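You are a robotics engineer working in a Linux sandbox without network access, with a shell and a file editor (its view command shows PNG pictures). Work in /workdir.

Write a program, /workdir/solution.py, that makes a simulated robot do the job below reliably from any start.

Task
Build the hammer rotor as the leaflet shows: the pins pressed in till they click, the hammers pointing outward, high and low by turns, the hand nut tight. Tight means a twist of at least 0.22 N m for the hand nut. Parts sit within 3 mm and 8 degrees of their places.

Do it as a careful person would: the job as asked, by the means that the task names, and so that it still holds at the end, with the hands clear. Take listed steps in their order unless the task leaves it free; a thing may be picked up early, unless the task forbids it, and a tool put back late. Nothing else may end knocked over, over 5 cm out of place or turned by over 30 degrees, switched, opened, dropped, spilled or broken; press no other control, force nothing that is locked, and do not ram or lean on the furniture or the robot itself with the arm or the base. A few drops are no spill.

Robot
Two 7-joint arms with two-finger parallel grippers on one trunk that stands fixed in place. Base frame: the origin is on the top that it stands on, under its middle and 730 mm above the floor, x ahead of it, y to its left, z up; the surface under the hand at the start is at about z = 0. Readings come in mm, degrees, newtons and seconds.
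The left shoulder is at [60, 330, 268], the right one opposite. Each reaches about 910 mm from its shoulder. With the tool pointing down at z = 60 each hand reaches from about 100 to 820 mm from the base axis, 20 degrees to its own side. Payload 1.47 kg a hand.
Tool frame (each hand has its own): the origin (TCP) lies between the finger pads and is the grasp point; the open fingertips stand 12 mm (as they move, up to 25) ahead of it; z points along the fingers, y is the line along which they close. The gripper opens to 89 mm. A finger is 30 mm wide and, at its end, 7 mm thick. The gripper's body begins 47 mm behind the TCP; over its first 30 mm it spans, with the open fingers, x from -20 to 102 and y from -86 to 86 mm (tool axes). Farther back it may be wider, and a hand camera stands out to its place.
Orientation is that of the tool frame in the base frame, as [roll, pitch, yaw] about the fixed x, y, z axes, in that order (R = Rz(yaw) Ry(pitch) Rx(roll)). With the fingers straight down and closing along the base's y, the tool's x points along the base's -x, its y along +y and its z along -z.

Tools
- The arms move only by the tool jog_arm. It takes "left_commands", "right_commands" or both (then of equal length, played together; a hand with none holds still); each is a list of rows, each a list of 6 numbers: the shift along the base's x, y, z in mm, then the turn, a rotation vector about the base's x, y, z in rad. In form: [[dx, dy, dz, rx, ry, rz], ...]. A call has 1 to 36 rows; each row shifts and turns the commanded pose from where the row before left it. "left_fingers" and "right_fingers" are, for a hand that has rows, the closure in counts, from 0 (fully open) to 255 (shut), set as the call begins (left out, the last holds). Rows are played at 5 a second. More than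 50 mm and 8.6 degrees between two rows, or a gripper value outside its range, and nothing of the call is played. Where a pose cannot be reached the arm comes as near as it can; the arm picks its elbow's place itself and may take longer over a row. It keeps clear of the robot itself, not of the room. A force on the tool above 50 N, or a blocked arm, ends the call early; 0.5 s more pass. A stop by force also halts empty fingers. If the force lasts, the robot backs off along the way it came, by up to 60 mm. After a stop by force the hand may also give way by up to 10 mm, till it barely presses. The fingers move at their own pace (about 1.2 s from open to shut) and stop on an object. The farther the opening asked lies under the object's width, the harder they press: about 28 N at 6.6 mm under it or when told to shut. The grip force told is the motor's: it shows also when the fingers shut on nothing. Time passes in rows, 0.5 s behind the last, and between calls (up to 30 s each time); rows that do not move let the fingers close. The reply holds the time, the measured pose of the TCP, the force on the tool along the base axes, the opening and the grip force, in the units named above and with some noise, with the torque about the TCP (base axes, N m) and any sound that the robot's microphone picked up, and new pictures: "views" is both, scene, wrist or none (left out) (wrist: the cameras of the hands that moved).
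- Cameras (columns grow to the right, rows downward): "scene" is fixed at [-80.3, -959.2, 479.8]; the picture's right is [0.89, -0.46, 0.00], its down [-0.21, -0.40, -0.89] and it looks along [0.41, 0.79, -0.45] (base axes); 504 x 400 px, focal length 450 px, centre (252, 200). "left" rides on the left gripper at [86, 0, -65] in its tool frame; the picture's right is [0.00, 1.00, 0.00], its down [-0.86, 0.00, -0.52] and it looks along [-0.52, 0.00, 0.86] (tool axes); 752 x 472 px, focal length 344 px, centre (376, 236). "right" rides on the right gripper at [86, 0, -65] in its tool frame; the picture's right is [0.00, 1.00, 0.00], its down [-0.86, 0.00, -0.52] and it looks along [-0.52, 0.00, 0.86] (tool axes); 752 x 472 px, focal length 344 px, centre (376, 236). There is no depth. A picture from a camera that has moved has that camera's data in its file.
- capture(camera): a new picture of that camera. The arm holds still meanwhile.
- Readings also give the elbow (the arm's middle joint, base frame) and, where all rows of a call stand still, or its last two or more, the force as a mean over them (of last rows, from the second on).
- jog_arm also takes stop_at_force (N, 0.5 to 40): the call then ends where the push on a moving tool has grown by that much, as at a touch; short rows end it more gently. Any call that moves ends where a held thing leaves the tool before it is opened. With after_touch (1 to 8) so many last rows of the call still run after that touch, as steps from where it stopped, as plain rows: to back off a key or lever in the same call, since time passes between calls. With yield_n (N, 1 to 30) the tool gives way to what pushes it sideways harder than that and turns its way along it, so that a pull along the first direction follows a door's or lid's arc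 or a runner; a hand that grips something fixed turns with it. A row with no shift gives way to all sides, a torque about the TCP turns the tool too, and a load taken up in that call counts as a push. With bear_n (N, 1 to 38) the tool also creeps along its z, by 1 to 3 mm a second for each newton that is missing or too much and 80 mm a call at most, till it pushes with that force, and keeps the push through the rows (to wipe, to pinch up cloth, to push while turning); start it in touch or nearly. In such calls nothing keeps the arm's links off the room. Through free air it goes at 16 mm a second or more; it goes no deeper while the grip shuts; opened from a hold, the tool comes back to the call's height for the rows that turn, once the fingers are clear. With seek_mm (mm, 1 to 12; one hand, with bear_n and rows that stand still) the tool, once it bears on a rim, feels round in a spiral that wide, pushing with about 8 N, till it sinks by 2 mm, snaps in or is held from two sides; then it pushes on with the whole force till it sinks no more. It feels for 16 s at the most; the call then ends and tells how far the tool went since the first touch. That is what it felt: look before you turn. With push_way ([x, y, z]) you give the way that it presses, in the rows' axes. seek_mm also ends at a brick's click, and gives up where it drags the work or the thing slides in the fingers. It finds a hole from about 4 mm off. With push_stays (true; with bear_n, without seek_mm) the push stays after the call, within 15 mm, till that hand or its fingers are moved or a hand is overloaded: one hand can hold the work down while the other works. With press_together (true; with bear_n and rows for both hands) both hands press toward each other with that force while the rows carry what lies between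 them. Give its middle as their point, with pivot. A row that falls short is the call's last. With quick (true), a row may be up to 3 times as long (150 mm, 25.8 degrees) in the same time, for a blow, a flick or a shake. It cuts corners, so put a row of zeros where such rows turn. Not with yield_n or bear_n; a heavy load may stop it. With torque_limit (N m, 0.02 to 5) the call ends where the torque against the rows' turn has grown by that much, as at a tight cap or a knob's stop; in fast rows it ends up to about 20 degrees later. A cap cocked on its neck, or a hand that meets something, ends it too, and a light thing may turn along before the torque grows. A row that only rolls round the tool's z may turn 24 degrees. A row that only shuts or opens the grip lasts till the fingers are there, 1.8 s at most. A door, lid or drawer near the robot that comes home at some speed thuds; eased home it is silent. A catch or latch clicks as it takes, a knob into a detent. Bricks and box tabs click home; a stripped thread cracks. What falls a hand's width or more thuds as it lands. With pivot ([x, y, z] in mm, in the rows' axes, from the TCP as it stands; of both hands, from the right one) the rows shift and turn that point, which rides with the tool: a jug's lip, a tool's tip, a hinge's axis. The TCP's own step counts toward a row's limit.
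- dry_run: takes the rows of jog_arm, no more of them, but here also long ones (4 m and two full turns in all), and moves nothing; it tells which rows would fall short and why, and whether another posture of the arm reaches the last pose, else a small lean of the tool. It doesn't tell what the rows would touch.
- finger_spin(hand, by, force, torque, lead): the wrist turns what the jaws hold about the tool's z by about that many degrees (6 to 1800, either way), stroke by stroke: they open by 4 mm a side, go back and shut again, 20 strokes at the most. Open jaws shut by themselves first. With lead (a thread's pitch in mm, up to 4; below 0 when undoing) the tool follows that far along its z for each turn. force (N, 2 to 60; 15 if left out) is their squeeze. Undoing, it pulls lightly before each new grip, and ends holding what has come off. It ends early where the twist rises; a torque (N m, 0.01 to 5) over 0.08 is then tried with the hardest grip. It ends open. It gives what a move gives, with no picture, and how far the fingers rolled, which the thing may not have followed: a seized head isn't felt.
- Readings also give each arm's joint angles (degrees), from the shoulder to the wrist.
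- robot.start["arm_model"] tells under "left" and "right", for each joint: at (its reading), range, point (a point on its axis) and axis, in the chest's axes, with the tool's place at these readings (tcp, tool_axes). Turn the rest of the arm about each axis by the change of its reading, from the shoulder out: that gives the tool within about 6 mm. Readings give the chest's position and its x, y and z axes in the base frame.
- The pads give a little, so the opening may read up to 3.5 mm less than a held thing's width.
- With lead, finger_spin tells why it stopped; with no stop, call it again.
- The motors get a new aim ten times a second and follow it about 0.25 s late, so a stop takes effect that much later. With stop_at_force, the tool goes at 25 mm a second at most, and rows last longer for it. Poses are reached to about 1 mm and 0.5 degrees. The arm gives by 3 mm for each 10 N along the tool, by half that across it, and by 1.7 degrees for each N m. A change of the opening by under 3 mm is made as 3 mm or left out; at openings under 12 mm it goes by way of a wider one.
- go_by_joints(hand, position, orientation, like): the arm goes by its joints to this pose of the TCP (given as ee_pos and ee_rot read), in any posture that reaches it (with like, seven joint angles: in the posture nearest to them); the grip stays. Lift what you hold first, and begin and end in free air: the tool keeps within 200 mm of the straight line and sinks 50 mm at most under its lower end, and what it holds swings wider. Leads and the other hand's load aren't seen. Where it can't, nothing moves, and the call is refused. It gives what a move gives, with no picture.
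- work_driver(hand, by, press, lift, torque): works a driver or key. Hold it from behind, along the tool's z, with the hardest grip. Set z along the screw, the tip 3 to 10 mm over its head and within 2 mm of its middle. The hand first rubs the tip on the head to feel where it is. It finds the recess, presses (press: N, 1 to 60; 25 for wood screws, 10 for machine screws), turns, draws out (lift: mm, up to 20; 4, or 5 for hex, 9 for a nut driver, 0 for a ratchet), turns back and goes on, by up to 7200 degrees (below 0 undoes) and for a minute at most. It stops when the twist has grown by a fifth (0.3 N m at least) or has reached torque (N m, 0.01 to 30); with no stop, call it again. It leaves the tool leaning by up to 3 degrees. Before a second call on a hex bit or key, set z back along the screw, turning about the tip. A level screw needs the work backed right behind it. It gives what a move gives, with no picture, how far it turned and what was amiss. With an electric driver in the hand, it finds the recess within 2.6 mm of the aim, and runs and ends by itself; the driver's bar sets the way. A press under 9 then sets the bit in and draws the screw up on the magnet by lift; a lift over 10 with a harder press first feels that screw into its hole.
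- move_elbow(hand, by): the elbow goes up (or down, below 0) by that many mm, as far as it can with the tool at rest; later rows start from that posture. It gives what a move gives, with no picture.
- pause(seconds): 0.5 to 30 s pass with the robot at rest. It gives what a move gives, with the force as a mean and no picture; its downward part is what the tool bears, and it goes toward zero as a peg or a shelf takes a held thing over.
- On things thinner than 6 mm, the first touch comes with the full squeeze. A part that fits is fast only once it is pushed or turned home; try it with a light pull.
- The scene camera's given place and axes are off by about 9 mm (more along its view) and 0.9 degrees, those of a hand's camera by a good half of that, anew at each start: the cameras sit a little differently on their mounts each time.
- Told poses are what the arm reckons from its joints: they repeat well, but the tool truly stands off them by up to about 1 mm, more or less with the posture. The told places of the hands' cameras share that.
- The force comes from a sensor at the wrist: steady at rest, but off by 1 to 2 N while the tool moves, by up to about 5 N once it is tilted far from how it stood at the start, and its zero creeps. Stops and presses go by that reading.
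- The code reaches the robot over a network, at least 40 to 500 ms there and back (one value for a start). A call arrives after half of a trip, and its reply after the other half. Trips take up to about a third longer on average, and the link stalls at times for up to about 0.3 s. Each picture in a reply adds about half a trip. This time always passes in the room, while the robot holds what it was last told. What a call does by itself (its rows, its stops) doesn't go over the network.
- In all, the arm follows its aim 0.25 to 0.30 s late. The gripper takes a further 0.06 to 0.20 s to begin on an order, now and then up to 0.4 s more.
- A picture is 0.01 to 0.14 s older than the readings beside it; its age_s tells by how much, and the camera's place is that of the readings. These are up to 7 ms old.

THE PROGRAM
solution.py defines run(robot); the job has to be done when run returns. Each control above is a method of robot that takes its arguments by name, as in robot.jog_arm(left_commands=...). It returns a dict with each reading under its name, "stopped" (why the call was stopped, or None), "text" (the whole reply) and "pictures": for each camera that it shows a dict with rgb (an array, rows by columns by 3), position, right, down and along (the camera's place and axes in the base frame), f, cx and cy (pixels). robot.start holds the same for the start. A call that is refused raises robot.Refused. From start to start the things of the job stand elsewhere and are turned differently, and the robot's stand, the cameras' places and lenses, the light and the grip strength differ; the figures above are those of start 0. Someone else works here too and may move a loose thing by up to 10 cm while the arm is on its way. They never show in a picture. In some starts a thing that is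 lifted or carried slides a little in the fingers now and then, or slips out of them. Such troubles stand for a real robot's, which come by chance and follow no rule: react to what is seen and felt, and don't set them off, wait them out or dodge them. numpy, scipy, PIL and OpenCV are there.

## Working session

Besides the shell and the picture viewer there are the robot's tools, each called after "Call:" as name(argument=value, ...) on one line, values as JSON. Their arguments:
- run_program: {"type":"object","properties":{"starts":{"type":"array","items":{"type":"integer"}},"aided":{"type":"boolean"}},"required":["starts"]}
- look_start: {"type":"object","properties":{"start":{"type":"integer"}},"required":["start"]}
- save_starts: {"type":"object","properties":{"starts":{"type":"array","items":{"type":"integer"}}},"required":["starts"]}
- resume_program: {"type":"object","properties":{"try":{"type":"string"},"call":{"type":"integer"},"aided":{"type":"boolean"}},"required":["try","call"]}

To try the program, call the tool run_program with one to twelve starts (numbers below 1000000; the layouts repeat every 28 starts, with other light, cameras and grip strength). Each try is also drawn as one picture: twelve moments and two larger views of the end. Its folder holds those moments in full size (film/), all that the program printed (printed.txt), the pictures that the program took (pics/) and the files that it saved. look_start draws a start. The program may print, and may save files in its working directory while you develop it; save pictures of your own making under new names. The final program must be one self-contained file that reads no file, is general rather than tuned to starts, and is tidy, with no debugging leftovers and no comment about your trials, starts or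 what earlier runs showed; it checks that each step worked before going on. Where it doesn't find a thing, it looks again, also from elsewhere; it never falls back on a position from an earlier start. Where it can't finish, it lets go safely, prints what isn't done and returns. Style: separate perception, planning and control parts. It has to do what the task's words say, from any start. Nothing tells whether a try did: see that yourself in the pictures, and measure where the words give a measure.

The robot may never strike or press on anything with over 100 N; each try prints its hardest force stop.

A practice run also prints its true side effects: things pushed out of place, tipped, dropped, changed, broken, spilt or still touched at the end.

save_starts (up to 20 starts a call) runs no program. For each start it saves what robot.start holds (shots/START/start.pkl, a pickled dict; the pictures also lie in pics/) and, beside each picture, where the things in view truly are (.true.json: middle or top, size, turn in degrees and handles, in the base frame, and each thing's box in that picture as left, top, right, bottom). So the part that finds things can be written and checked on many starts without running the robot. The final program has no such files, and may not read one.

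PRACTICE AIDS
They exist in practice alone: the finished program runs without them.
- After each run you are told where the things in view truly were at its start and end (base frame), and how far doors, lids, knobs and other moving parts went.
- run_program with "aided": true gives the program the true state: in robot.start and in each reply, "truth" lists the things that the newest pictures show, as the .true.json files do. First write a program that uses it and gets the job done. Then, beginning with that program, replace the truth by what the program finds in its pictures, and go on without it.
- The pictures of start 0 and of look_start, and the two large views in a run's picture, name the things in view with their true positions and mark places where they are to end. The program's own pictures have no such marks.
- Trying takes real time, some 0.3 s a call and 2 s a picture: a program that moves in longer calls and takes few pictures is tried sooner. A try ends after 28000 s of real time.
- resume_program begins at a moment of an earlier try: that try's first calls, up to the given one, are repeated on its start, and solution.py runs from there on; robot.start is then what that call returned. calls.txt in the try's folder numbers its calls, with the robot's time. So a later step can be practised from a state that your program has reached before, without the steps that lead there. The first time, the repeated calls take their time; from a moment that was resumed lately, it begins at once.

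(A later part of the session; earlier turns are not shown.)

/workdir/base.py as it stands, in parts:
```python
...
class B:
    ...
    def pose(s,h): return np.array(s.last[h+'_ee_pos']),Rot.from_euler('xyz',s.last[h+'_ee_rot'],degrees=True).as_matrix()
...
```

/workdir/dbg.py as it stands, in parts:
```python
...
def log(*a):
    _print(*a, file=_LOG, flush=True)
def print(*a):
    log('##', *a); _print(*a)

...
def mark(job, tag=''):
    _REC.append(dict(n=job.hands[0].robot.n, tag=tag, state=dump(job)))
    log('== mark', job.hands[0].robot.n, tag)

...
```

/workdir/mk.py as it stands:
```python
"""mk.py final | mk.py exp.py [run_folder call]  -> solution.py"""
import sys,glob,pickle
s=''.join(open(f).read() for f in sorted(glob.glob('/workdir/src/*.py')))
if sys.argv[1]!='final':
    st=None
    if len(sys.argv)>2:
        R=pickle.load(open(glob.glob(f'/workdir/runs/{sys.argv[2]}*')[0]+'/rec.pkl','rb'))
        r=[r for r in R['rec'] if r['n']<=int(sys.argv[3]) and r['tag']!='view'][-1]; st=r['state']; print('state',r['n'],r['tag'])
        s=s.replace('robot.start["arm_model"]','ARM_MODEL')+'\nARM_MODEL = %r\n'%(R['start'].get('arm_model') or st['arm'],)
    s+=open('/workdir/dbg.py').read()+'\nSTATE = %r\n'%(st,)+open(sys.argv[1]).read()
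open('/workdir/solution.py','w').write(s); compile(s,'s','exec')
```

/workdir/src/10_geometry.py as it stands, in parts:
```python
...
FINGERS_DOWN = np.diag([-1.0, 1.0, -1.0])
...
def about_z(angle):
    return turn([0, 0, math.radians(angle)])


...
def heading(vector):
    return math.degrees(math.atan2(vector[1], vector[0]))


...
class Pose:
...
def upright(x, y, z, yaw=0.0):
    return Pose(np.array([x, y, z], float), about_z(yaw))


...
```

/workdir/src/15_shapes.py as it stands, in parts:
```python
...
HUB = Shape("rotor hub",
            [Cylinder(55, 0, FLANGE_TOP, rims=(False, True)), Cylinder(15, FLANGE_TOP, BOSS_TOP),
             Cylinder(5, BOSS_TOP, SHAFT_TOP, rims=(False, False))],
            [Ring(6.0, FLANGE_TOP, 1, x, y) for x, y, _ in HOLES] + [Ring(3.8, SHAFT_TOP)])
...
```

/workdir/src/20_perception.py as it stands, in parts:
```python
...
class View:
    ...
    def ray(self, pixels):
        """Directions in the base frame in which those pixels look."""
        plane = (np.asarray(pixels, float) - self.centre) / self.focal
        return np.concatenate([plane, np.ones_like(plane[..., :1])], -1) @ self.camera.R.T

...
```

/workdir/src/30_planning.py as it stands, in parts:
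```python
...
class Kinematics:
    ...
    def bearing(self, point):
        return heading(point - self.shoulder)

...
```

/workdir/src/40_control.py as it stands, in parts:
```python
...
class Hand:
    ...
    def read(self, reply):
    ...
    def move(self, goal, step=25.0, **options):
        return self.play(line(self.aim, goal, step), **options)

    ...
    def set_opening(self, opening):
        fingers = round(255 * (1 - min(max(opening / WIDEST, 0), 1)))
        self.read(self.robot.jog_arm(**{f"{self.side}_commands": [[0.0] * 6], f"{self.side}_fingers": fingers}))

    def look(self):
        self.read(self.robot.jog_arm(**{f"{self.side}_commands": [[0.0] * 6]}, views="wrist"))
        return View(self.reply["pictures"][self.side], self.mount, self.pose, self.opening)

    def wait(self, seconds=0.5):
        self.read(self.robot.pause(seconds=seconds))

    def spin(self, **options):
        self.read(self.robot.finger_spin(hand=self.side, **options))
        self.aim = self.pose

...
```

```bash
cd /workdir; sed -n 22,84p runs/014_start0/printed.txt | cut -c1-90; ./lg | tail -12 | cut -c1-220
```

```text
pin 1 right hover [ 0.6  -0.71  0.  ] 0.62 78
  held [-2.58 -0.19  2.37] [ 0.05  1.05 -0.  ] 0.57 94
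  rotor [ 0.17 -0.02  0.  ] 0.45 0.66 268
  rest [ 1.24  0.38 -0.  ] True
  placed [ 0.98 -0.07  0.85] [-0.23  1.96  1.96] 0.57 82
pin 2 right hover [ 0.45 -0.65  0.  ] 0.61 78
  held [-1.37 -0.5   1.18] [-0.44  0.39  0.  ] 0.58 81
  rotor [0.16 0.22 0.  ] 0.55 0.54 338
  rest [1.01 0.42 0.  ] True
  placed [ 0.52 -0.18  1.2 ] [-0.17  0.65 -0.15] 0.79 82
pin 3 left hover [0.38 0.06 0.  ] 0.69 78
  held [ 0.43  0.12 -0.52] [ 0.15 -1.09 -0.  ] 0.54 95
  rotor [-0.8   0.03  0.  ] -0.14 0.7 331
  rest [0.62 0.03 0.  ] True
  placed [0.36 0.33 0.78] [ 0.13 -0.05 -0.01] 0.78 82
pin 4 left hover [0.11 0.05 0.  ] 0.64 78
  held [-1.03  0.38  1.17] [0.01 0.11 0.01] 0.63 83
  rotor [-0.18 -0.16  0.  ] -0.06 0.63 439
  rest [ 0.67 -0.83  0.1 ] True
  placed [ 0.88 -0.09 -0.57] [0.05 0.92 0.  ] 0.61 80
lower spacer 2 right hover [0.89 0.22 0.  ] 0.79 66
  held [-0.58 -0.33  0.42] [-0.66 -1.42 -0.  ] 0.63 66
  rotor [1.04 0.23 0.  ] -0.22 0.62 405
  rest [0.62 0.21 0.19] False
  placed [ 0.41 -0.33  0.8 ] [0.39 0.53 0.07] 0.72 55
lower spacer 4 right hover [0.73 0.24 0.  ] 0.81 65
  held [-0.81  0.11 -0.28] [ 0.02 -1.86  0.  ] 0.67 65
  rotor [-0.05 -0.1   0.  ] -0.16 0.54 381
  rest [ 0.41 -0.02 -0.6 ] False
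  placed [ 0.05 -0.5  -0.57] [-1.33 -0.47  1.23] 0.71 53
lower spacer 1 right hover [ 1.1  -0.33  0.  ] 0.79 82
  held [-1.16 -0.21  1.34] [-0.07  0.91 -0.  ] 0.62 81
  rotor [-0.09 -0.05  0.  ] 0.21 0.53 445
  rest [0.5  0.23 0.2 ] False
  placed [-0.22  0.37  0.03] [0.12 3.07 4.46] 0.63 70
lower spacer 3 left hover [ 0.36 -0.09  0.  ] 0.83 81
  held [-0.28  0.31  0.21] [-0.39  0.65  0.  ] 0.73 81
  rotor [-0.73  0.04  0.  ] 0.29 0.66 444
  rest [ 0.29 -0.9  55.3 ] False
  placed [ 0.01 -0.29 -0.4 ] [-0.1  -0.65 -0.03] 0.82 72
hammer 2 right hover [0.26 0.1  0.  ] 0.64 112
  held [ 0.08  0.05 -0.09] [0.35 0.15 0.27] 0.69 112
  rotor [0.83 0.29 0.  ] -0.48 0.56 580
  rest [ 0.65 -0.06  0.07] False
  placed [-0.23  0.11 -2.34] [-0.5   5.58 -0.33] 0.59 102
hammer 4 right hover [0.44 0.09 0.  ] 0.62 112
  held [-0.09  0.41  0.19] [ 0.13 -0.47 -0.12] 0.72 112
  rotor [-0.1   0.09  0.  ] -0.32 0.52 269
  rest [ 0.59 -0.04 -0.42] False
  placed [ 0.51 -0.03 -1.34] [0.28 8.26 0.31] 0.68 102
hammer 1 right hover [ 0.51 -0.38  0.  ] 0.64 112
  held [-0.52  0.1   0.56] [0.82 0.25 0.4 ] 0.48 112
  rotor [-0.16 -0.29  0.  ] 0.1 0.36 415
  rest [-0.18  0.78  0.36] False
  placed [-0.27  0.14 -1.94] [-0.96  6.55 -0.1 ] 0.67 102
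hammer 3 right hover [ 0.67 -0.43  0.  ] 0.65 112
  held [-1.56 -0.08  1.35] [ 0.06 -0.71  0.06] 0.53 112
  rotor [-0.19  0.05  0.  ] 0.04 0.5 722
  rest [-0.51  0.02  0.2 ] False
  placed [ 1.38 -0.13 -3.07] [1.6  7.54 0.4 ] 0.66 101
upper spacer 2 right hover [ 1.25 -0.04  0.  ] 0.84 82
  held [-0.74 -0.34  1.1 ] [-0.03  0.51 -0.  ] 0.61 81
  rotor [0.06 0.17 0.  ] -0.29 0.45 693
360 t698 {right 4} [493.8 -531.5 66.2] [179.9 0.3 -29.6] F [-0.1 -0.1 -0.3] T [0.02 -0.02 0.01] w 38.8 27.9 ez515  | 
362 t702 {right 14} [385.3 -168.5 150.5] [180.0 -0.1 40.5] F [0.0 -0.2 -0.6] T [0.03 -0.01 0.01] w 38.8 28.1 ez555  | 
363 t702 {right 1 views: wrist} [385.5 -168.8 150.6] [179.9 -0.1 40.5] F [-0.1 -0.1 -0.5] T [0.02 -0.01 0.01] w 38.8 28.2 ez555  | 
##   held [-2.39  0.    2.03] [ 0.07 -1.04  0.01] 0.68 88
##   rotor [ 0.32 -0.16  0.  ] 0.17 0.53 484
== mark 363 over hand nut
target [ 386.7  -168.83  123.  ] 11.599999999999994
364 t704 {right 3 stop_at_force: 6} [386.8 -169.5 139.1] [179.9 -0.1 40.9] F [0.0 -0.5 -0.2] T [0.07 0.01 0.01] w 38.8 27.8 ez558  | 
365 t705 {right 9 stop_at_force: 7} [386.2 -169.3 132.0] [179.9 0.0 41.0] F [-0.2 -0.2 0.0] T [0.0 -0.04 0.0] w 38.8 28.1 ez558 STOP | stopped in row 6 (right hand): asked force
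##   rest [-0.5  -0.47  9.  ] False
== mark 365 nut on
== mark 365 end
```

View /workdir/runs/014_start0/film.png

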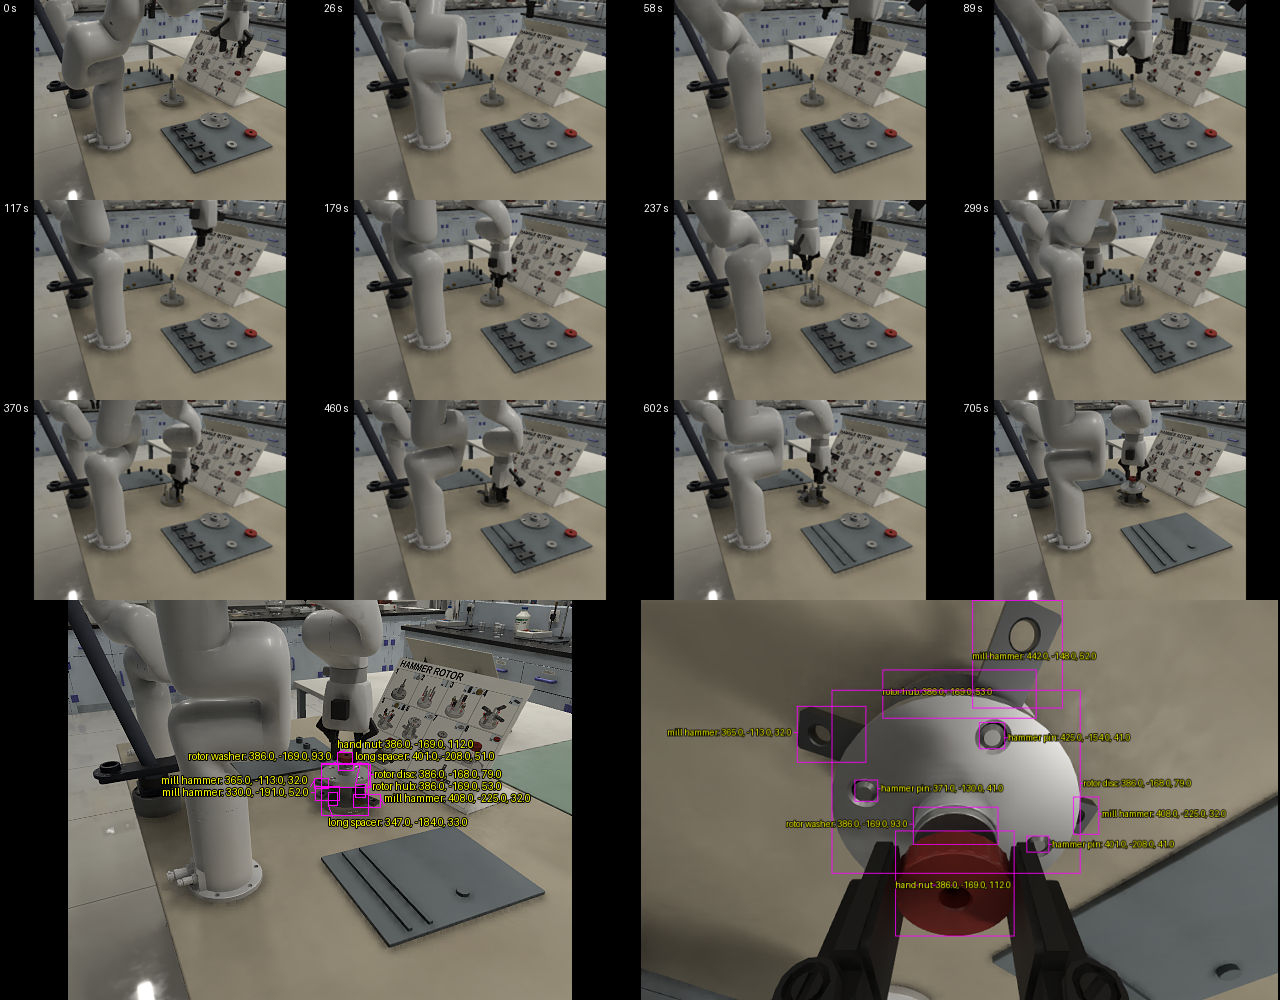

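```bash
cd /workdir && ./lg | grep -B8 -A3 "rest \[ 0.29" | cut -c1-220; cat > e5.py <<'EOF'
def main(job):
    hand=job.hands[0]
    def tr():
        hand.look(); print([(t['name'][-4:],t['centre'],t['yaw'],t['tilt']) for t in hand.reply['truth'] if t['name'] in('hand nut','rotor hub','rotor disc','mill hammer')])
    for k in range(9):
        hand.spin(by=360,lead=1.5,force=15,torque=0.3); t=hand.reply['text']; mark(job,'spin')
        if k==0: log(t, list(hand.reply))
        s=hand.stopped
        tr()
        if s: break
EOF
python3 mk.py e5.py 014 365
```

```text
202 t396 {left 20} [347.2 -184.9 158.6] [-179.9 0.0 -139.5] F [0.1 -0.7 0.7] T [0.11 0.0 -0.01] w 19.9 28.1 ez496  | 
203 t396 {left 1 views: wrist} [347.2 -184.5 158.6] [-179.9 0.0 -139.4] F [0.2 -0.6 0.7] T [0.1 0.01 -0.01] w 19.9 28.0 ez496  | 
##   held [-0.28  0.31  0.21] [-0.39  0.65  0.  ] 0.73 81
##   rotor [-0.73  0.04  0.  ] 0.29 0.66 444
== mark 203 over lower spacer 3
target [ 346.21 -183.9    55.3 ] 58.0
204 t399 {left 9 stop_at_force: 6} [345.8 -184.6 118.0] [-179.9 0.0 -139.4] F [-0.1 -0.5 0.7] T [0.1 -0.02 0.0] w 19.9 28.1 ez486  | 
205 t401 {left 28 stop_at_force: 7} [346.5 -184.8 110.6] [180.0 0.0 -139.4] F [-0.1 -0.8 0.4] T [0.13 -0.03 0.0] w 19.9 27.3 ez483 STOP | stopped in row 7 (left hand): asked force
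##   rest [ 0.29 -0.9  55.3 ] False
206 t402 {left 1 f170} [346.5 -185.1 111.1] [-179.9 0.0 -139.4] F [0.0 -0.5 0.7] T [0.09 -0.01 0.0] w 30.1 0.1 ez484  | 
207 t403 {left 2} [346.5 -184.1 140.9] [-179.9 0.0 -139.4] F [0.2 -0.5 0.8] T [0.09 0.0 0.0] w 30.1 0.0 ez493  | 
208 t404 {left 1 views: wrist} [346.5 -184.0 140.4] [-179.9 0.0 -139.4] F [0.1 -0.5 0.7] T [0.09 0.0 -0.01] w 30.1 0.1 ez492  | 
state 365 end
```

Call:
resume_program(try="014_start0", call=365, aided=true)

```text
start 0: the program ran to its end; ended at 925 s after 14 calls; force stops 0; side effects: none; picture: runs/015_start0/film.png
truly, at the start (base frame, mm): rotor hub middle [386.0, -169.0, 53.0], turned -69.0 degrees; short spacer middle [290.0, 71.0, 13.0], turned -104.0 degrees; mill hammer middle [291.0, -388.0, 19.0], turned -3.0 degrees; long spacer middle [491.0, 157.0, 23.0], turned -106.0 degrees; long spacer middle [326.0, 252.0, 23.0], turned -116.0 degrees; mill hammer middle [288.0, -444.0, 19.0], turned -6.0 degrees; short spacer middle [248.0, 52.0, 13.0], turned -14.0 degrees; mill hammer middle [286.0, -500.0, 19.0], turned -5.0 degrees; long spacer middle [512.0, 58.0, 23.0], turned 108.0 degrees; long spacer middle [410.0, 260.0, 23.0], turned -112.0 degrees; mill hammer middle [283.0, -556.0, 19.0], turned -1.0 degrees; rotor disc middle [441.0, -402.0, 20.0], turned -110.0 degrees; rotor washer middle [393.0, -548.0, 17.0], turned -93.0 degrees; hammer pin middle [456.0, 237.0, 43.0], turned -92.0 degrees; hammer pin middle [454.0, 181.0, 43.0], turned -92.0 degrees; hammer pin middle [453.0, 126.0, 43.0], turned -92.0 degrees
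truly, at the end (base frame, mm): rotor hub middle [386.0, -163.0, 53.0], turned 129.0 degrees; short spacer middle [412.0, -195.0, 23.0], turned 134.0 degrees; mill hammer middle [424.0, -209.0, 32.0], turned 129.0 degrees; long spacer middle [419.0, -137.0, 33.0], turned -34.0 degrees; long spacer middle [413.0, -196.0, 51.0], turned 114.0 degrees; mill hammer middle [348.0, -117.0, 32.0], turned 131.0 degrees; mill hammer middle [340.0, -201.0, 52.0], turned -141.0 degrees; long spacer middle [354.0, -189.0, 33.0], turned -81.0 degrees; long spacer middle [360.0, -130.0, 51.0], turned 36.0 degrees; mill hammer middle [433.0, -124.0, 52.0], turned -139.0 degrees; rotor disc middle [386.0, -164.0, 79.0], turned 129.0 degrees; rotor washer middle [386.0, -163.0, 93.0], turned 148.0 degrees; hammer pin middle [360.0, -130.0, 41.0], turned 57.0 degrees; hammer pin middle [419.0, -136.0, 41.0], turned -23.0 degrees; hammer pin middle [413.0, -195.0, 41.0], turned 157.0 degrees; hammer pin middle [354.0, -189.0, 41.0], turned 76.0 degrees
[(' hub', [386.0, -169.0, 53.0], -69.0, 0), ('mmer', [365.0, -113.0, 32.0], -69.0, 3), ('mmer', [408.0, -225.0, 32.0], -67.0, 3), ('mmer', [442.0, -148.0, 52.0], 21.0, 2), ('mmer', [330.0, -191.0, 52.0], 23.0, 3), ('disc', [386.0, -168.0, 79.0], -70.0, 0)]
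[(' hub', [386.0, -169.0, 53.0], -69.0, 0), ('mmer', [365.0, -113.0, 32.0], -69.0, 3), ('mmer', [408.0, -225.0, 32.0], -67.0, 3), ('mmer', [442.0, -148.0, 52.0], 21.0, 2), ('mmer', [330.0, -191.0, 52.0], 23.0, 3), ('disc', [386.0, -168.0, 79.0], -70.0, 0)]
[(' hub', [386.0, -169.0, 53.0], -69.0, 0), ('mmer', [365.0, -113.0, 32.0], -69.0, 3), ('mmer', [408.0, -225.0, 32.0], -67.0, 3), ('mmer', [442.0, -148.0, 52.0], 21.0, 2), ('mmer', [330.0, -191.0, 52.0], 23.0, 3), ('disc', [386.0, -168.0, 79.0], -70.0, 0)]
[(' hub', [386.0, -169.0, 53.0], -69.0, 0), ('mmer', [365.0, -113.0, 32.0], -69.0, 3), ('mmer', [408.0, -225.0, 32.0], -67.0, 3), ('mmer', [442.0, -148.0, 52.0], 20.0, 2), ('mmer', [330.0, -191.0, 52.0], 23.0, 3), ('disc', [386.0, -168.0, 79.0], -70.0, 0)]
[(' hub', [386.0, -169.0, 53.0], -69.0, 0), ('mmer', [365.0, -113.0, 32.0], -69.0, 3), ('mmer', [408.0, -225.0, 32.0], -67.0, 3), ('mmer', [442.0, -148.0, 52.0], 20.0, 2), ('mmer', [330.0, -191.0, 52.0], 23.0, 3), ('disc', [386.0, -168.0, 79.0], -70.0, 0)]
[(' hub', [386.0, -169.0, 53.0], -69.0, 0), ('mmer', [365.0, -113.0, 32.0], -69.0, 3), ('mmer', [408.0, -224.0, 32.0], -67.0, 3), ('mmer', [442.0, -148.0, 52.0], 20.0, 2), ('mmer', [330.0, -191.0, 52.0], 23.0, 3), ('disc', [386.0, -168.0, 79.0], -70.0, 0)]
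[(' hub', [386.0, -163.0, 53.0], 129.0, 0), ('mmer', [424.0, -209.0, 32.0], 129.0, 2), ('mmer', [348.0, -117.0, 32.0], 131.0, 2), ('mmer', [340.0, -201.0, 52.0], -141.0, 2), ('mmer', [433.0, -124.0, 52.0], -139.0, 3), ('disc', [386.0, -164.0, 79.0], 129.0, 0)]
```

```bash
cd /workdir; ./lg | grep -v "views\|^##\|^left\|^chest" | cut -c1-520
```

```text
1 t735 finger_spin {hand: right by: 360 lead: 1.5 force: 15 torque: 0.3} [386.8 -169.0 130.8] [-179.8 0.2 41.0] F [-0.1 -0.4 -0.2] T [0.07 -0.01 0.0] w 58.1 0.1 ez494  | fingers rolled: 360.0 strokes: 4
== mark 1 spin
time: 734.8
right_ee_pos: [386.8 -169.0 130.8]
right_ee_rot: [-179.8 0.2 41.0]
right_force: [-0.1 -0.4 -0.2]
right_mean force: [-0.17 -0.3 0.26]
right_torque: [0.07 -0.01 0.0]
right_grip_width: 58.1
right_finger_force: 0.1
right_joint angles: [-76.7 42.3 106.6 143.2 -46.9 61.6 21.4]
right_elbow: [151.9 -499.1 494.9]
fingers rolled: 360.0
strokes: 4 [stopped text time left_ee_pos left_ee_rot left_force left_mean force left_torque left_grip_width left_finger_force left_joint angles left_elbow right_ee_pos right_ee_rot right_force right_mean force right_torque right_grip_width right_finger_force right_joint angles right_elbow chest position chest axes fingers rolled strokes truth pictures]
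3 t766 finger_spin {hand: right by: 360 lead: 1.5 force: 15 torque: 0.3} [386.2 -169.5 129.4] [-179.7 0.2 40.6] F [-0.3 -0.2 -0.2] T [0.04 -0.05 0.0] w 58.1 0.0 ez473  | fingers rolled: 360.0 strokes: 4
== mark 3 spin
5 t796 finger_spin {hand: right by: 360 lead: 1.5 force: 15 torque: 0.3} [386.8 -169.0 127.8] [-179.4 0.6 40.5] F [-0.2 -0.4 -0.1] T [0.06 -0.03 0.0] w 58.1 0.1 ez473  | fingers rolled: 360.0 strokes: 4
== mark 5 spin
7 t827 finger_spin {hand: right by: 360 lead: 1.5 force: 15 torque: 0.3} [387.6 -168.7 126.0] [-178.8 1.2 40.3] F [-0.3 -0.1 -0.1] T [0.03 -0.04 0.0] w 58.1 0.1 ez473  | fingers rolled: 360.0 strokes: 4
== mark 7 spin
9 t858 finger_spin {hand: right by: 360 lead: 1.5 force: 15 torque: 0.3} [387.0 -169.1 124.9] [-178.3 1.8 40.6] F [-0.1 0.1 -0.1] T [0.0 -0.01 0.01] w 58.1 0.0 ez474  | fingers rolled: 360.0 strokes: 4
== mark 9 spin
11 t888 finger_spin {hand: right by: 360 lead: 1.5 force: 15 torque: 0.3} [387.1 -169.6 122.8] [-177.6 2.2 39.7] F [-0.4 -0.1 -0.1] T [0.02 -0.06 0.0] w 58.1 0.2 ez477  | fingers rolled: 360.0 strokes: 4
== mark 11 spin
13 t924 finger_spin {hand: right by: 360 lead: 1.5 force: 15 torque: 0.3} [386.6 -163.9 124.8] [-178.0 2.2 49.7] F [-0.2 0.1 0.1] T [0.0 -0.03 0.0] w 58.1 0.0 ez471 STOP | fingers rolled: 163.0 strokes: 5 stopped: the twist at the wrist rose to the torque asked for
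== mark 13 spin
== mark 14 end
```

```bash
cd /workdir
cat > e5.py <<'EOF'
def main(job):
    hand=job.hands[0]
    def tr():
        hand.look(); print([(t['name'][-4:],t['centre'],t['yaw'],t['tilt']) for t in hand.reply['truth'] if t['name'] in('hand nut','rotor hub')])
    kin=hand.kinematics
    base=Pose(np.array([386.4,-169.1,132.0]),about_z(kin.bearing(hand.pose.p)+180)@FINGERS_DOWN)
    roll=heading((base.R.T@hand.pose.R)[:,0]); print('roll',roll)
    z=0
    def rows(a,b,lead,step=23.5):
        n=math.ceil(abs(b-a)/step)
        return [(base@upright(0,0,z+lead*(r-a)/360,r)) for r in np.linspace(a,b,n+1)[1:]]
    hand.move(base@upright(0,0,0,roll))
    total=0
    def pure(a,b,lead,step,**kw):
        n=math.ceil(abs(b-a)/step); d=(b-a)/n
        r=[[0,0,-lead*d/360,0,0,-math.radians(d)]]*n
        if 'right_fingers' in kw: r=[[0]*6]+r
        hand.read(hand.robot.jog_arm(right_commands=r,**kw))
    try:
        pure(roll,roll+20,1.5,23.5); print('lead rows ok'); roll+=20; total+=20; lead=1.5
    except Exception as e:
        print('refused',e); lead=0
    for k in range(10):
        pure(roll,140,lead,23.5,torque_limit=0.08,right_fingers=255)
        now=heading((base.R.T@hand.pose.R)[:,0]); total+=now-roll; log('total',total)
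        if hand.stopped: break
        pure(140,-140,0,23.5,right_fingers=115); 
        if not lead: hand.read(hand.robot.jog_arm(right_commands=[[0,0,-1.5*(now-roll)/360,0,0,0]]))
        roll=-140
        if k in(0,6,7,8): tr()
    tr(); mark(job,'seated')
    pure(now,-60,0,23.5,right_fingers=115)
    hand.set_opening(0)
    for k in range(12):
        hand.read(hand.robot.jog_arm(right_commands=[[0]*6]*(6 if k==0 else 0)+[[0,0,0,0,0,-0.035]]*2+[[0]*6]*2,bear_n=25))
        if k%4==3: tr()
EOF
python3 mk.py e5.py 014 365
```

```text
state 365 end
```

Call:
resume_program(try="014_start0", call=365, aided=true)

```text
start 0: the program ran to its end; ended at 807 s after 40 calls; force stops 0; side effects: rotor disc is still touched; rotor nut is still touched; picture: runs/016_start0/film.png
truly, at the start (base frame, mm): rotor hub middle [386.0, -169.0, 53.0], turned -69.0 degrees; short spacer middle [290.0, 71.0, 13.0], turned -104.0 degrees; mill hammer middle [291.0, -388.0, 19.0], turned -3.0 degrees; long spacer middle [491.0, 157.0, 23.0], turned -106.0 degrees; long spacer middle [326.0, 252.0, 23.0], turned -116.0 degrees; mill hammer middle [288.0, -444.0, 19.0], turned -6.0 degrees; short spacer middle [248.0, 52.0, 13.0], turned -14.0 degrees; mill hammer middle [286.0, -500.0, 19.0], turned -5.0 degrees; long spacer middle [512.0, 58.0, 23.0], turned 108.0 degrees; long spacer middle [410.0, 260.0, 23.0], turned -112.0 degrees; mill hammer middle [283.0, -556.0, 19.0], turned -1.0 degrees; rotor disc middle [441.0, -402.0, 20.0], turned -110.0 degrees; rotor washer middle [393.0, -548.0, 17.0], turned -93.0 degrees; hammer pin middle [456.0, 237.0, 43.0], turned -92.0 degrees; hammer pin middle [454.0, 181.0, 43.0], turned -92.0 degrees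; hammer pin middle [453.0, 126.0, 43.0], turned -92.0 degrees
truly, at the end (base frame, mm): rotor hub middle [391.0, -167.0, 53.0], turned -87.0 degrees; mill hammer middle [387.0, -107.0, 32.0], turned -86.0 degrees; long spacer middle [349.0, -169.0, 33.0], turned 111.0 degrees; long spacer middle [389.0, -125.0, 52.0], turned -101.0 degrees; mill hammer middle [395.0, -226.0, 32.0], turned -84.0 degrees; mill hammer middle [451.0, -163.0, 52.0], turned 3.0 degrees; long spacer middle [433.0, -165.0, 33.0], turned 63.0 degrees; long spacer middle [394.0, -209.0, 52.0], turned 180.0 degrees; mill hammer middle [331.0, -171.0, 52.0], turned 6.0 degrees; rotor disc middle [391.0, -167.0, 79.0], turned -87.0 degrees; rotor washer middle [391.0, -167.0, 93.0], turned -68.0 degrees; hammer pin middle [388.0, -125.0, 41.0], turned -59.0 degrees; hammer pin middle [433.0, -165.0, 41.0], turned -139.0 degrees; hand nut middle [391.0, -167.0, 103.0], turned -61.0 degrees; leaflet middle [671.0, -121.0, 133.0], turned -85.0 degrees; hammer board middle [377.0, -477.0, 8.0], turned -93.0 degrees
roll -14.801231088371868
lead rows ok
[(' hub', [386.0, -169.0, 53.0], -69.0, 0), (' nut', [386.0, -169.0, 111.0], 173.0, 0)]
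[(' hub', [386.0, -169.0, 53.0], -69.0, 0), (' nut', [386.0, -169.0, 104.0], -67.0, 0)]
[(' hub', [386.0, -169.0, 53.0], -69.0, 0), (' nut', [386.0, -169.0, 103.0], 12.0, 0)]
[(' hub', [386.0, -169.0, 53.0], -69.0, 0), (' nut', [386.0, -169.0, 103.0], -41.0, 0)]
[(' hub', [387.0, -169.0, 53.0], -70.0, 0), (' nut', [387.0, -169.0, 103.0], -42.0, 0)]
[(' hub', [390.0, -168.0, 53.0], -76.0, 0), (' nut', [390.0, -168.0, 103.0], -48.0, 0)]
[(' hub', [391.0, -167.0, 53.0], -87.0, 0), (' nut', [391.0, -167.0, 103.0], -61.0, 0)]
```

```bash
cd /workdir; ./lg | grep -v "views\|^left\|^chest" | cut -c1-320
```

```text
## roll -14.801231088371868
1 t706 {right 1} [386.3 -169.3 131.8] [179.8 0.0 41.0] F [-0.3 0.1 0.1] T [-0.07 -0.07 0.02] w 38.8 27.6 ez558  | 
2 t707 {right 1} [386.4 -169.2 131.7] [179.9 0.1 21.1] F [-2.6 -2.2 1.5] T [-0.31 -0.19 0.05] w 38.8 27.3 ez559  | 
## lead rows ok
3 t709 {right 7 torque_limit: 0.08 f255} [386.5 -169.3 131.3] [-180.0 0.3 -113.7] F [1.1 -0.4 -0.2] T [0.12 0.16 0.05] w 38.8 28.3 ez564  | 
total 154.70000000000005
4 t713 {right 13 f115} [387.3 -169.4 131.3] [-180.0 -0.1 166.4] F [0.2 -0.7 -0.1] T [0.08 0.01 0.0] w 48.6 0.0 ez512  | 
## [( hub [386.0 -169.0 53.0] -69.0 0) ( nut [386.0 -169.0 111.0] 173.0 0)]
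6 t719 {right 13 torque_limit: 0.08 f255} [386.5 -168.8 130.5] [-179.9 0.1 -113.9] F [0.1 -0.2 0.3] T [0.07 -0.03 0.03] w 39.5 27.1 ez563  | 
total 434.79876891162814
7 t722 {right 13 f115} [386.4 -168.9 129.5] [180.0 0.0 166.2] F [-0.4 -0.4 -0.2] T [0.06 -0.06 0.01] w 48.6 0.1 ez515  | 
8 t727 {right 13 torque_limit: 0.08 f255} [386.6 -169.0 128.7] [-179.7 0.2 -113.8] F [-0.1 -0.2 0.1] T [0.03 0.0 0.04] w 39.9 27.1 ez564  | 
total 714.7975378232563
9 t731 {right 13 f115} [386.5 -168.7 128.9] [179.9 0.0 166.4] F [0.1 -0.1 -0.1] T [0.03 0.01 0.01] w 48.6 0.1 ez517  | 
10 t736 {right 13 torque_limit: 0.08 f255} [386.6 -168.9 127.9] [-179.8 0.2 -113.8] F [-0.1 -0.5 0.1] T [0.07 -0.02 0.03] w 38.8 26.4 ez564  | 
total 994.7963067348844
11 t740 {right 13 f115} [386.8 -168.8 127.5] [179.9 0.0 166.1] F [-0.1 -0.5 0.0] T [0.08 -0.02 0.0] w 48.6 0.0 ez521  | 
12 t746 {right 13 torque_limit: 0.08 f255} [386.7 -169.1 126.5] [-179.9 0.1 -113.9] F [-0.3 -0.7 -0.1] T [0.08 -0.04 0.04] w 39.5 28.1 ez563  | 
total 1274.8950756465124
13 t750 {right 13 f115} [386.8 -168.9 126.0] [180.0 0.1 166.2] F [-0.4 -0.5 -0.4] T [0.09 -0.06 0.0] w 48.3 0.1 ez523  | 
14 t756 {right 13 torque_limit: 0.08 f255} [386.4 -169.0 125.8] [-179.9 0.1 -114.0] F [0.0 -0.5 -0.4] T [0.08 -0.01 0.01] w 39.9 27.9 ez564  | 
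total 1555.0938445581405
15 t759 {right 13 f115} [386.1 -168.9 125.7] [-179.9 0.1 166.4] F [-0.5 -0.2 -0.1] T [0.03 -0.07 0.0] w 48.6 0.0 ez526  | 
16 t765 {right 13 torque_limit: 0.08 f255} [386.4 -169.2 124.1] [-179.9 -0.1 -114.1] F [-1.6 -2.9 0.8] T [0.05 -0.03 0.02] w 38.8 26.8 ez564  | 
total 1835.3926134697685
17 t768 {right 13 f115} [386.1 -168.5 123.7] [-179.9 0.1 166.2] F [-0.3 -0.2 -0.4] T [0.04 -0.06 0.0] w 48.6 0.0 ez528  | 
## [( hub [386.0 -169.0 53.0] -69.0 0) ( nut [386.0 -169.0 104.0] -67.0 0)]
19 t775 {right 13 torque_limit: 0.08 f255} [386.5 -169.3 123.8] [-179.8 -0.1 -114.3] F [-2.9 -3.8 4.7] T [0.03 -0.06 0.03] w 39.5 28.0 ez564  | 
total 2115.891382381397
20 t779 {right 13 f115} [386.8 -168.9 122.9] [180.0 0.1 166.2] F [-0.3 -0.2 0.4] T [0.05 -0.06 0.0] w 48.6 0.1 ez522  | 
## [( hub [386.0 -169.0 53.0] -69.0 0) ( nut [386.0 -169.0 103.0] 12.0 0)]
22 t782 {right 13 torque_limit: 0.08 f255} [386.9 -169.8 122.9] [-180.0 -0.3 121.2] F [-0.3 -0.9 -0.1] T [0.02 -0.06 -0.06] w 39.2 25.0 ez541 STOP | stopped in row 4 (right hand): the torque grew by the amount asked; the commanded pose is now the measured one
total 2160.890151293025
## [( hub [386.0 -169.0 53.0] -69.0 0) ( nut [386.0 -169.0 103.0] -41.0 0)]
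== mark 23 seated
24 t784 {right 3 f115} [386.9 -169.6 123.0] [-180.0 -0.3 86.1] F [-0.3 -0.1 -0.3] T [0.02 -0.05 0.0] w 49.3 0.0 ez551  | 
25 t786 {right 1 f255} [386.6 -169.7 122.9] [-179.9 -0.2 86.4] F [-0.4 -0.2 0.1] T [0.0 -0.06 0.03] w 39.5 28.2 ez551  | 
26 t788 {right 10 bear_n: 25} [386.9 -167.1 103.4] [-179.9 -0.4 82.9] F [-8.4 -0.4 15.9] T [-0.01 -0.08 0.13] w 39.2 27.6 ez555  | 
27 t790 {right 4 bear_n: 25} [387.6 -166.7 101.3] [179.9 -0.2 79.5] F [-8.9 -2.2 25.5] T [-0.27 0.22 0.36] w 39.5 27.3 ez556  | 
28 t791 {right 4 bear_n: 25} [387.6 -167.4 101.4] [-180.0 -0.1 75.4] F [-9.7 -4.0 24.1] T [-0.11 0.17 0.38] w 39.2 27.7 ez556  | 
29 t793 {right 4 bear_n: 25} [387.7 -167.3 101.4] [-180.0 -0.1 71.2] F [-10.3 -3.3 24.3] T [-0.06 0.16 0.27] w 39.2 28.0 ez557  | 
## [( hub [387.0 -169.0 53.0] -70.0 0) ( nut [387.0 -169.0 103.0] -42.0 0)]
31 t795 {right 4 bear_n: 25} [388.0 -167.0 101.5] [180.0 -0.1 67.0] F [-12.2 -4.4 27.3] T [-0.09 0.1 0.13] w 38.8 27.9 ez557  | 
32 t796 {right 4 bear_n: 25} [389.3 -167.1 101.6] [180.0 -0.1 63.2] F [-6.3 -2.6 24.1] T [-0.17 0.23 0.32] w 38.5 27.9 ez558  | 
33 t798 {right 4 bear_n: 25} [390.2 -166.9 101.4] [179.9 -0.3 59.8] F [-4.5 -3.1 25.3] T [-0.17 0.23 0.68] w 38.1 27.7 ez558  | 
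34 t799 {right 4 bear_n: 25} [390.7 -166.8 101.4] [179.9 -0.3 55.7] F [-3.3 -3.1 24.7] T [-0.2 0.23 0.72] w 38.5 27.5 ez558  | 
## [( hub [390.0 -168.0 53.0] -76.0 0) ( nut [390.0 -168.0 103.0] -48.0 0)]
36 t802 {right 4 bear_n: 25} [391.0 -166.6 101.4] [179.9 -0.3 51.9] F [-2.8 -3.8 27.0] T [-0.24 0.33 0.77] w 38.5 27.6 ez558  | 
37 t803 {right 4 bear_n: 25} [391.2 -166.6 101.4] [-180.0 -0.3 47.6] F [-3.6 -3.6 27.8] T [-0.1 0.32 0.61] w 38.5 27.9 ez559  | 
38 t804 {right 4 bear_n: 25} [391.4 -166.6 101.4] [180.0 -0.4 43.9] F [-1.1 -1.7 25.6] T [-0.14 0.35 0.71] w 38.5 28.4 ez558  | 
39 t806 {right 4 bear_n: 25} [391.3 -167.1 101.4] [180.0 -0.5 39.7] F [-3.2 -4.4 26.9] T [-0.12 0.28 0.83] w 38.8 28.1 ez558  | 
## [( hub [391.0 -167.0 53.0] -87.0 0) ( nut [391.0 -167.0 103.0] -61.0 0)]
== mark 40 end
```

```bash
cd /workdir
./lg 014 | grep -A3 "rotor disc right hover\|hammer 2 right hover" | cut -c1-200 >/dev/null; ./lg 014 | grep -B2 "held" | grep views | cut -c1-160 | sed -n '9p;17p;18p'
cat > e5.py <<'EOF'
def main(job):
    hand=job.hands[0]; J=lambda rows,**kw: hand.read(hand.robot.jog_arm(right_commands=rows,**kw)); Z=[[0]*6]
    def tr():
        hand.look(); print([(t['name'][-4:],t['centre'],t['yaw'],t['tilt']) for t in hand.reply['truth'] if t['name'] in('hand nut','rotor hub')])
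    for o in (49,33,27,21,15,9):
        hand.set_opening(o); hand.wait()
        if hand.reply['right_finger_force']>62: break
    print('opening',o)
    for F in (0,10,16,22):
        kw=dict(bear_n=F) if F else {}
        J(Z*7,**kw)
        for k in range(3): J([[0,0,0,0,0,-0.025]]*2+Z*2,**kw)
        tr()
        if hand.pose.p[2]<112: break
    # undo: breakaway torque
    for k in range(4): J([[0,0,0,0,0,0.02]]*2+Z*2,bear_n=22)
    tr()
EOF
python3 mk.py e5.py 016 23 2>&1 | tail -1 || true
```

```text
219 t425 {right 1 views: wrist} [367.1 -122.2 148.2] [179.9 0.2 -68.8] F [0.0 0.1 -0.7] T [-0.02 -0.02 0.01] w 22.0 28.1 ez553  | 
335 t653 {right 1 views: wrist} [385.6 -169.7 158.2] [179.8 -0.2 35.5] F [-0.1 -0.2 -3.0] T [0.04 -0.02 0.02] w 34.6 27.3 ez554  | 
349 t679 {right 1 views: wrist} [386.0 -169.1 145.5] [-179.8 0.1 10.8] F [-0.2 -0.4 -0.4] T [0.06 -0.04 0.01] w 33.9 27.8 ez559  | 
state 23 seated
```

Call:
resume_program(try="016_start0", call=23, aided=true)

```text
start 0: the program ran to its end; ended at 70 s after 37 calls; force stops 0; side effects: none; picture: runs/017_start0/film.png
truly, at the start (base frame, mm): rotor hub middle [386.0, -169.0, 53.0], turned -69.0 degrees; short spacer middle [290.0, 71.0, 13.0], turned -104.0 degrees; mill hammer middle [291.0, -388.0, 19.0], turned -3.0 degrees; long spacer middle [491.0, 157.0, 23.0], turned -106.0 degrees; long spacer middle [326.0, 252.0, 23.0], turned -116.0 degrees; mill hammer middle [288.0, -444.0, 19.0], turned -6.0 degrees; short spacer middle [248.0, 52.0, 13.0], turned -14.0 degrees; mill hammer middle [286.0, -500.0, 19.0], turned -5.0 degrees; long spacer middle [512.0, 58.0, 23.0], turned 108.0 degrees; long spacer middle [410.0, 260.0, 23.0], turned -112.0 degrees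; mill hammer middle [283.0, -556.0, 19.0], turned -1.0 degrees; rotor disc middle [441.0, -402.0, 20.0], turned -110.0 degrees; rotor washer middle [393.0, -548.0, 17.0], turned -93.0 degrees; hammer pin middle [456.0, 237.0, 43.0], turned -92.0 degrees; hammer pin middle [454.0, 181.0, 43.0], turned -92.0 degrees; hammer pin middle [453.0, 126.0, 43.0], turned -92.0 degrees
truly, at the end (base frame, mm): rotor hub middle [386.0, -169.0, 53.0], turned -69.0 degrees; short spacer middle [290.0, 71.0, 13.0], turned -104.0 degrees; mill hammer middle [291.0, -388.0, 19.0], turned -3.0 degrees; long spacer middle [491.0, 157.0, 23.0], turned -106.0 degrees; long spacer middle [326.0, 252.0, 23.0], turned -116.0 degrees; mill hammer middle [288.0, -444.0, 19.0], turned -6.0 degrees; short spacer middle [248.0, 52.0, 13.0], turned -14.0 degrees; mill hammer middle [286.0, -500.0, 19.0], turned -5.0 degrees; long spacer middle [512.0, 58.0, 23.0], turned 108.0 degrees; long spacer middle [410.0, 260.0, 23.0], turned -112.0 degrees; mill hammer middle [283.0, -556.0, 19.0], turned -1.0 degrees; rotor disc middle [441.0, -402.0, 20.0], turned -110.0 degrees; rotor washer middle [393.0, -548.0, 17.0], turned -93.0 degrees; hammer pin middle [456.0, 237.0, 43.0], turned -92.0 degrees; hammer pin middle [454.0, 181.0, 43.0], turned -92.0 degrees; hammer pin middle [453.0, 126.0, 43.0], turned -92.0 degrees
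opening 9
[(' hub', [386.0, -169.0, 53.0], -69.0, 0)]
[(' hub', [386.0, -169.0, 53.0], -69.0, 0)]
[(' hub', [386.0, -169.0, 53.0], -69.0, 0)]
[(' hub', [386.0, -169.0, 53.0], -69.0, 0)]
[(' hub', [386.0, -169.0, 53.0], -69.0, 0)]
```

```bash
cd /workdir; head -3 runs/016_start0/calls.txt;  tail -2 runs/016_start0/calls.txt; ./lg | grep -v "views\|^left\|^chest" | cut -c1-220
```

```text
1 1.6 s jog_arm
2 5.7 s go_by_joints
3 6.5 s jog_arm
404 806.0 s jog_arm
405 806.8 s jog_arm
1 t31 {right 1 f115} [590.4 -75.3 347.0] [180.0 -21.8 -90.0] F [-0.1 -0.1 0.3] T [0.03 0.0 -0.01] w 48.6 0.0 ez425  | 
2 t32 pause {seconds: 0.5} [590.4 -75.3 347.0] [180.0 -21.8 -90.0] F [0.0 -0.1 0.2] T [0.02 0.01 -0.02] w 48.6 0.0 ez425  | 
3 t33 {right 1 f160} [590.4 -75.3 346.9] [180.0 -21.8 -90.0] F [0.0 -0.2 0.2] T [0.04 0.01 -0.02] w 32.9 0.1 ez425  | 
4 t34 pause {seconds: 0.5} [590.4 -75.3 346.9] [180.0 -21.8 -90.0] F [-0.2 -0.2 0.1] T [0.04 -0.02 0.0] w 32.9 0.1 ez425  | 
5 t36 {right 1 f178} [590.4 -75.3 346.9] [180.0 -21.8 -90.0] F [0.0 -0.2 0.3] T [0.05 -0.01 -0.02] w 26.9 0.1 ez425  | 
6 t37 pause {seconds: 0.5} [590.4 -75.3 346.9] [180.0 -21.8 -90.0] F [-0.1 -0.3 0.1] T [0.05 -0.01 -0.01] w 26.9 0.1 ez425  | 
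7 t38 {right 1 f195} [590.4 -75.3 346.9] [180.0 -21.8 -90.0] F [0.0 -0.3 0.1] T [0.05 0.0 0.0] w 20.6 0.0 ez425  | 
8 t39 pause {seconds: 0.5} [590.4 -75.3 346.9] [180.0 -21.8 -90.0] F [0.1 0.0 0.1] T [0.0 0.02 -0.02] w 20.6 0.0 ez425  | 
9 t40 {right 1 f212} [590.4 -75.4 346.8] [180.0 -21.8 -90.0] F [-0.1 -0.2 0.1] T [0.03 -0.01 -0.01] w 14.7 0.0 ez425  | 
10 t41 pause {seconds: 0.5} [590.4 -75.3 346.9] [180.0 -21.8 -90.0] F [0.1 -0.1 0.0] T [0.01 0.02 -0.02] w 14.7 0.0 ez425  | 
11 t42 {right 1 f229} [590.4 -75.4 346.8] [180.0 -21.8 -90.0] F [0.0 0.2 0.1] T [-0.02 0.01 -0.02] w 9.4 0.1 ez425  | 
12 t43 pause {seconds: 0.5} [590.4 -75.3 346.8] [180.0 -21.8 -90.0] F [0.0 -0.2 0.2] T [0.04 0.0 -0.01] w 9.4 0.1 ez425  | 
## opening 9
13 t45 {right 7} [590.4 -75.3 346.8] [180.0 -21.8 -90.0] F [0.1 -0.3 0.2] T [0.05 0.02 -0.02] w 9.4 0.1 ez425  | 
14 t47 {right 4} [590.4 -75.6 346.3] [-180.0 -21.9 -92.7] F [0.1 0.0 0.1] T [0.01 0.01 -0.02] w 9.4 0.0 ez413  | 
15 t48 {right 4} [589.6 -75.4 346.4] [-179.8 -21.7 -94.0] F [0.1 -0.1 0.3] T [0.03 0.02 -0.02] w 9.4 0.1 ez417  | 
16 t50 {right 4} [587.4 -76.5 345.8] [-179.8 -22.0 -95.3] F [0.1 0.0 0.1] T [0.0 0.01 -0.02] w 9.4 0.0 ez407  | 
## [( hub [386.0 -169.0 53.0] -69.0 0)]
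18 t53 {right 7 bear_n: 10} [588.1 -86.9 318.4] [-179.8 -21.9 -95.8] F [0.1 -0.1 0.2] T [0.04 0.03 -0.02] w 9.4 0.1 ez359  | 
19 t54 {right 4 bear_n: 10} [589.3 -88.7 312.0] [-179.7 -21.9 -98.6] F [0.2 -0.1 0.3] T [0.04 0.03 -0.03] w 9.4 0.1 ez356  | right hand out of reach approached as far as the arm can: row 3 (row 3: joint 4 at its end (1 i
20 t55 {right 4 bear_n: 10} [589.7 -91.0 305.0] [-179.7 -21.9 -101.3] F [0.0 0.0 0.2] T [0.0 0.01 -0.02] w 9.4 0.0 ez352  | right hand out of reach approached as far as the arm can: row 3 (row 3: joint 4 at its end (1 is
21 t56 {right 4 bear_n: 10} [590.3 -94.3 297.2] [-179.7 -22.0 -104.2] F [0.3 -0.3 -0.2] T [0.03 0.04 -0.02] w 9.4 0.0 ez349  | right hand out of reach approached as far as the arm can: row 2 (row 2: joint 4 at its end (1
## [( hub [386.0 -169.0 53.0] -69.0 0)]
23 t58 {right 7 bear_n: 16} [591.2 -93.1 297.4] [-179.6 -21.9 -104.1] F [0.3 0.0 0.2] T [0.01 0.05 -0.04] w 9.4 0.0 ez350  | right hand out of reach approached as far as the arm can: row 1 (row 1: joint 4 at its end (1 i
24 t59 {right 4 bear_n: 16} [591.9 -94.8 294.0] [-179.7 -21.9 -105.1] F [0.0 0.2 0.2] T [-0.01 0.0 -0.01] w 9.4 0.0 ez348  | right hand out of reach approached as far as the arm can: row 1 (row 1: joint 4 at its end (1 i
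25 t60 {right 4 bear_n: 16} [592.2 -94.8 290.3] [-179.6 -21.9 -106.1] F [0.1 -0.2 -0.4] T [0.0 0.03 -0.02] w 9.4 0.1 ez346  | right hand out of reach approached as far as the arm can: row 1 (row 1: joint 4 at its end (1 
26 t61 {right 4 bear_n: 16} [593.2 -96.1 287.1] [-179.7 -21.9 -107.1] F [-0.1 0.1 0.3] T [0.0 -0.01 -0.01] w 9.4 0.0 ez343  | right hand out of reach approached as far as the arm can: row 1 (row 1: joint 4 at its end (1 
## [( hub [386.0 -169.0 53.0] -69.0 0)]
28 t62 {right 7 bear_n: 22} [594.0 -96.6 285.0] [-179.7 -21.9 -107.1] F [-0.2 0.1 0.2] T [0.0 -0.02 -0.01] w 9.4 0.0 ez343  | right hand out of reach approached as far as the arm can: row 1 (row 1: joint 4 at its end (1 
29 t63 {right 4 bear_n: 22} [595.2 -96.8 281.8] [-179.7 -21.9 -108.1] F [0.1 0.2 0.2] T [-0.02 0.02 -0.01] w 9.4 0.0 ez343  | right hand out of reach approached as far as the arm can: row 1 (row 1: joint 4 at its end (1 
30 t64 {right 4 bear_n: 22} [595.7 -98.1 278.8] [-179.7 -21.9 -109.1] F [0.4 0.1 0.1] T [0.0 0.06 -0.03] w 9.4 0.1 ez340  | right hand out of reach approached as far as the arm can: row 1 (row 1: joint 4 at its end (1 is
31 t65 {right 4 bear_n: 22} [596.0 -98.2 275.5] [-179.7 -21.9 -110.1] F [0.2 -0.1 0.4] T [0.03 0.03 -0.02] w 9.4 0.1 ez339  | right hand out of reach approached as far as the arm can: row 1 (row 1: joint 4 at its end (1 
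## [( hub [386.0 -169.0 53.0] -69.0 0)]
33 t67 {right 4 bear_n: 22} [597.0 -98.7 274.3] [-179.7 -21.9 -110.1] F [0.1 -0.1 0.0] T [0.01 0.02 -0.02] w 9.4 0.1 ez339  | right hand out of reach approached as far as the arm can: row 1 (row 1: joint 4 at its end (1 
34 t68 {right 4 bear_n: 22} [598.4 -98.2 273.7] [-179.7 -21.9 -109.6] F [0.0 0.0 0.1] T [0.0 0.0 -0.01] w 9.4 0.0 ez338  | right hand out of reach approached as far as the arm can: row 1 (row 1: joint 4 at its end (1 is 
35 t68 {right 4 bear_n: 22} [599.1 -98.7 272.2] [-179.7 -21.9 -109.1] F [0.1 0.0 0.2] T [0.01 0.01 -0.02] w 9.4 0.1 ez337  | right hand out of reach approached as far as the arm can: row 1 (row 1: joint 4 at its end (1 i
36 t69 {right 4 bear_n: 22} [599.6 -97.8 271.3] [-179.7 -21.9 -109.1] F [0.1 -0.2 0.0] T [0.03 0.02 -0.03] w 9.4 0.0 ez337  | right hand out of reach approached as far as the arm can: row 1 (row 1: joint 4 at its end (1 
## [( hub [386.0 -169.0 53.0] -69.0 0)]
== mark 37 end
```

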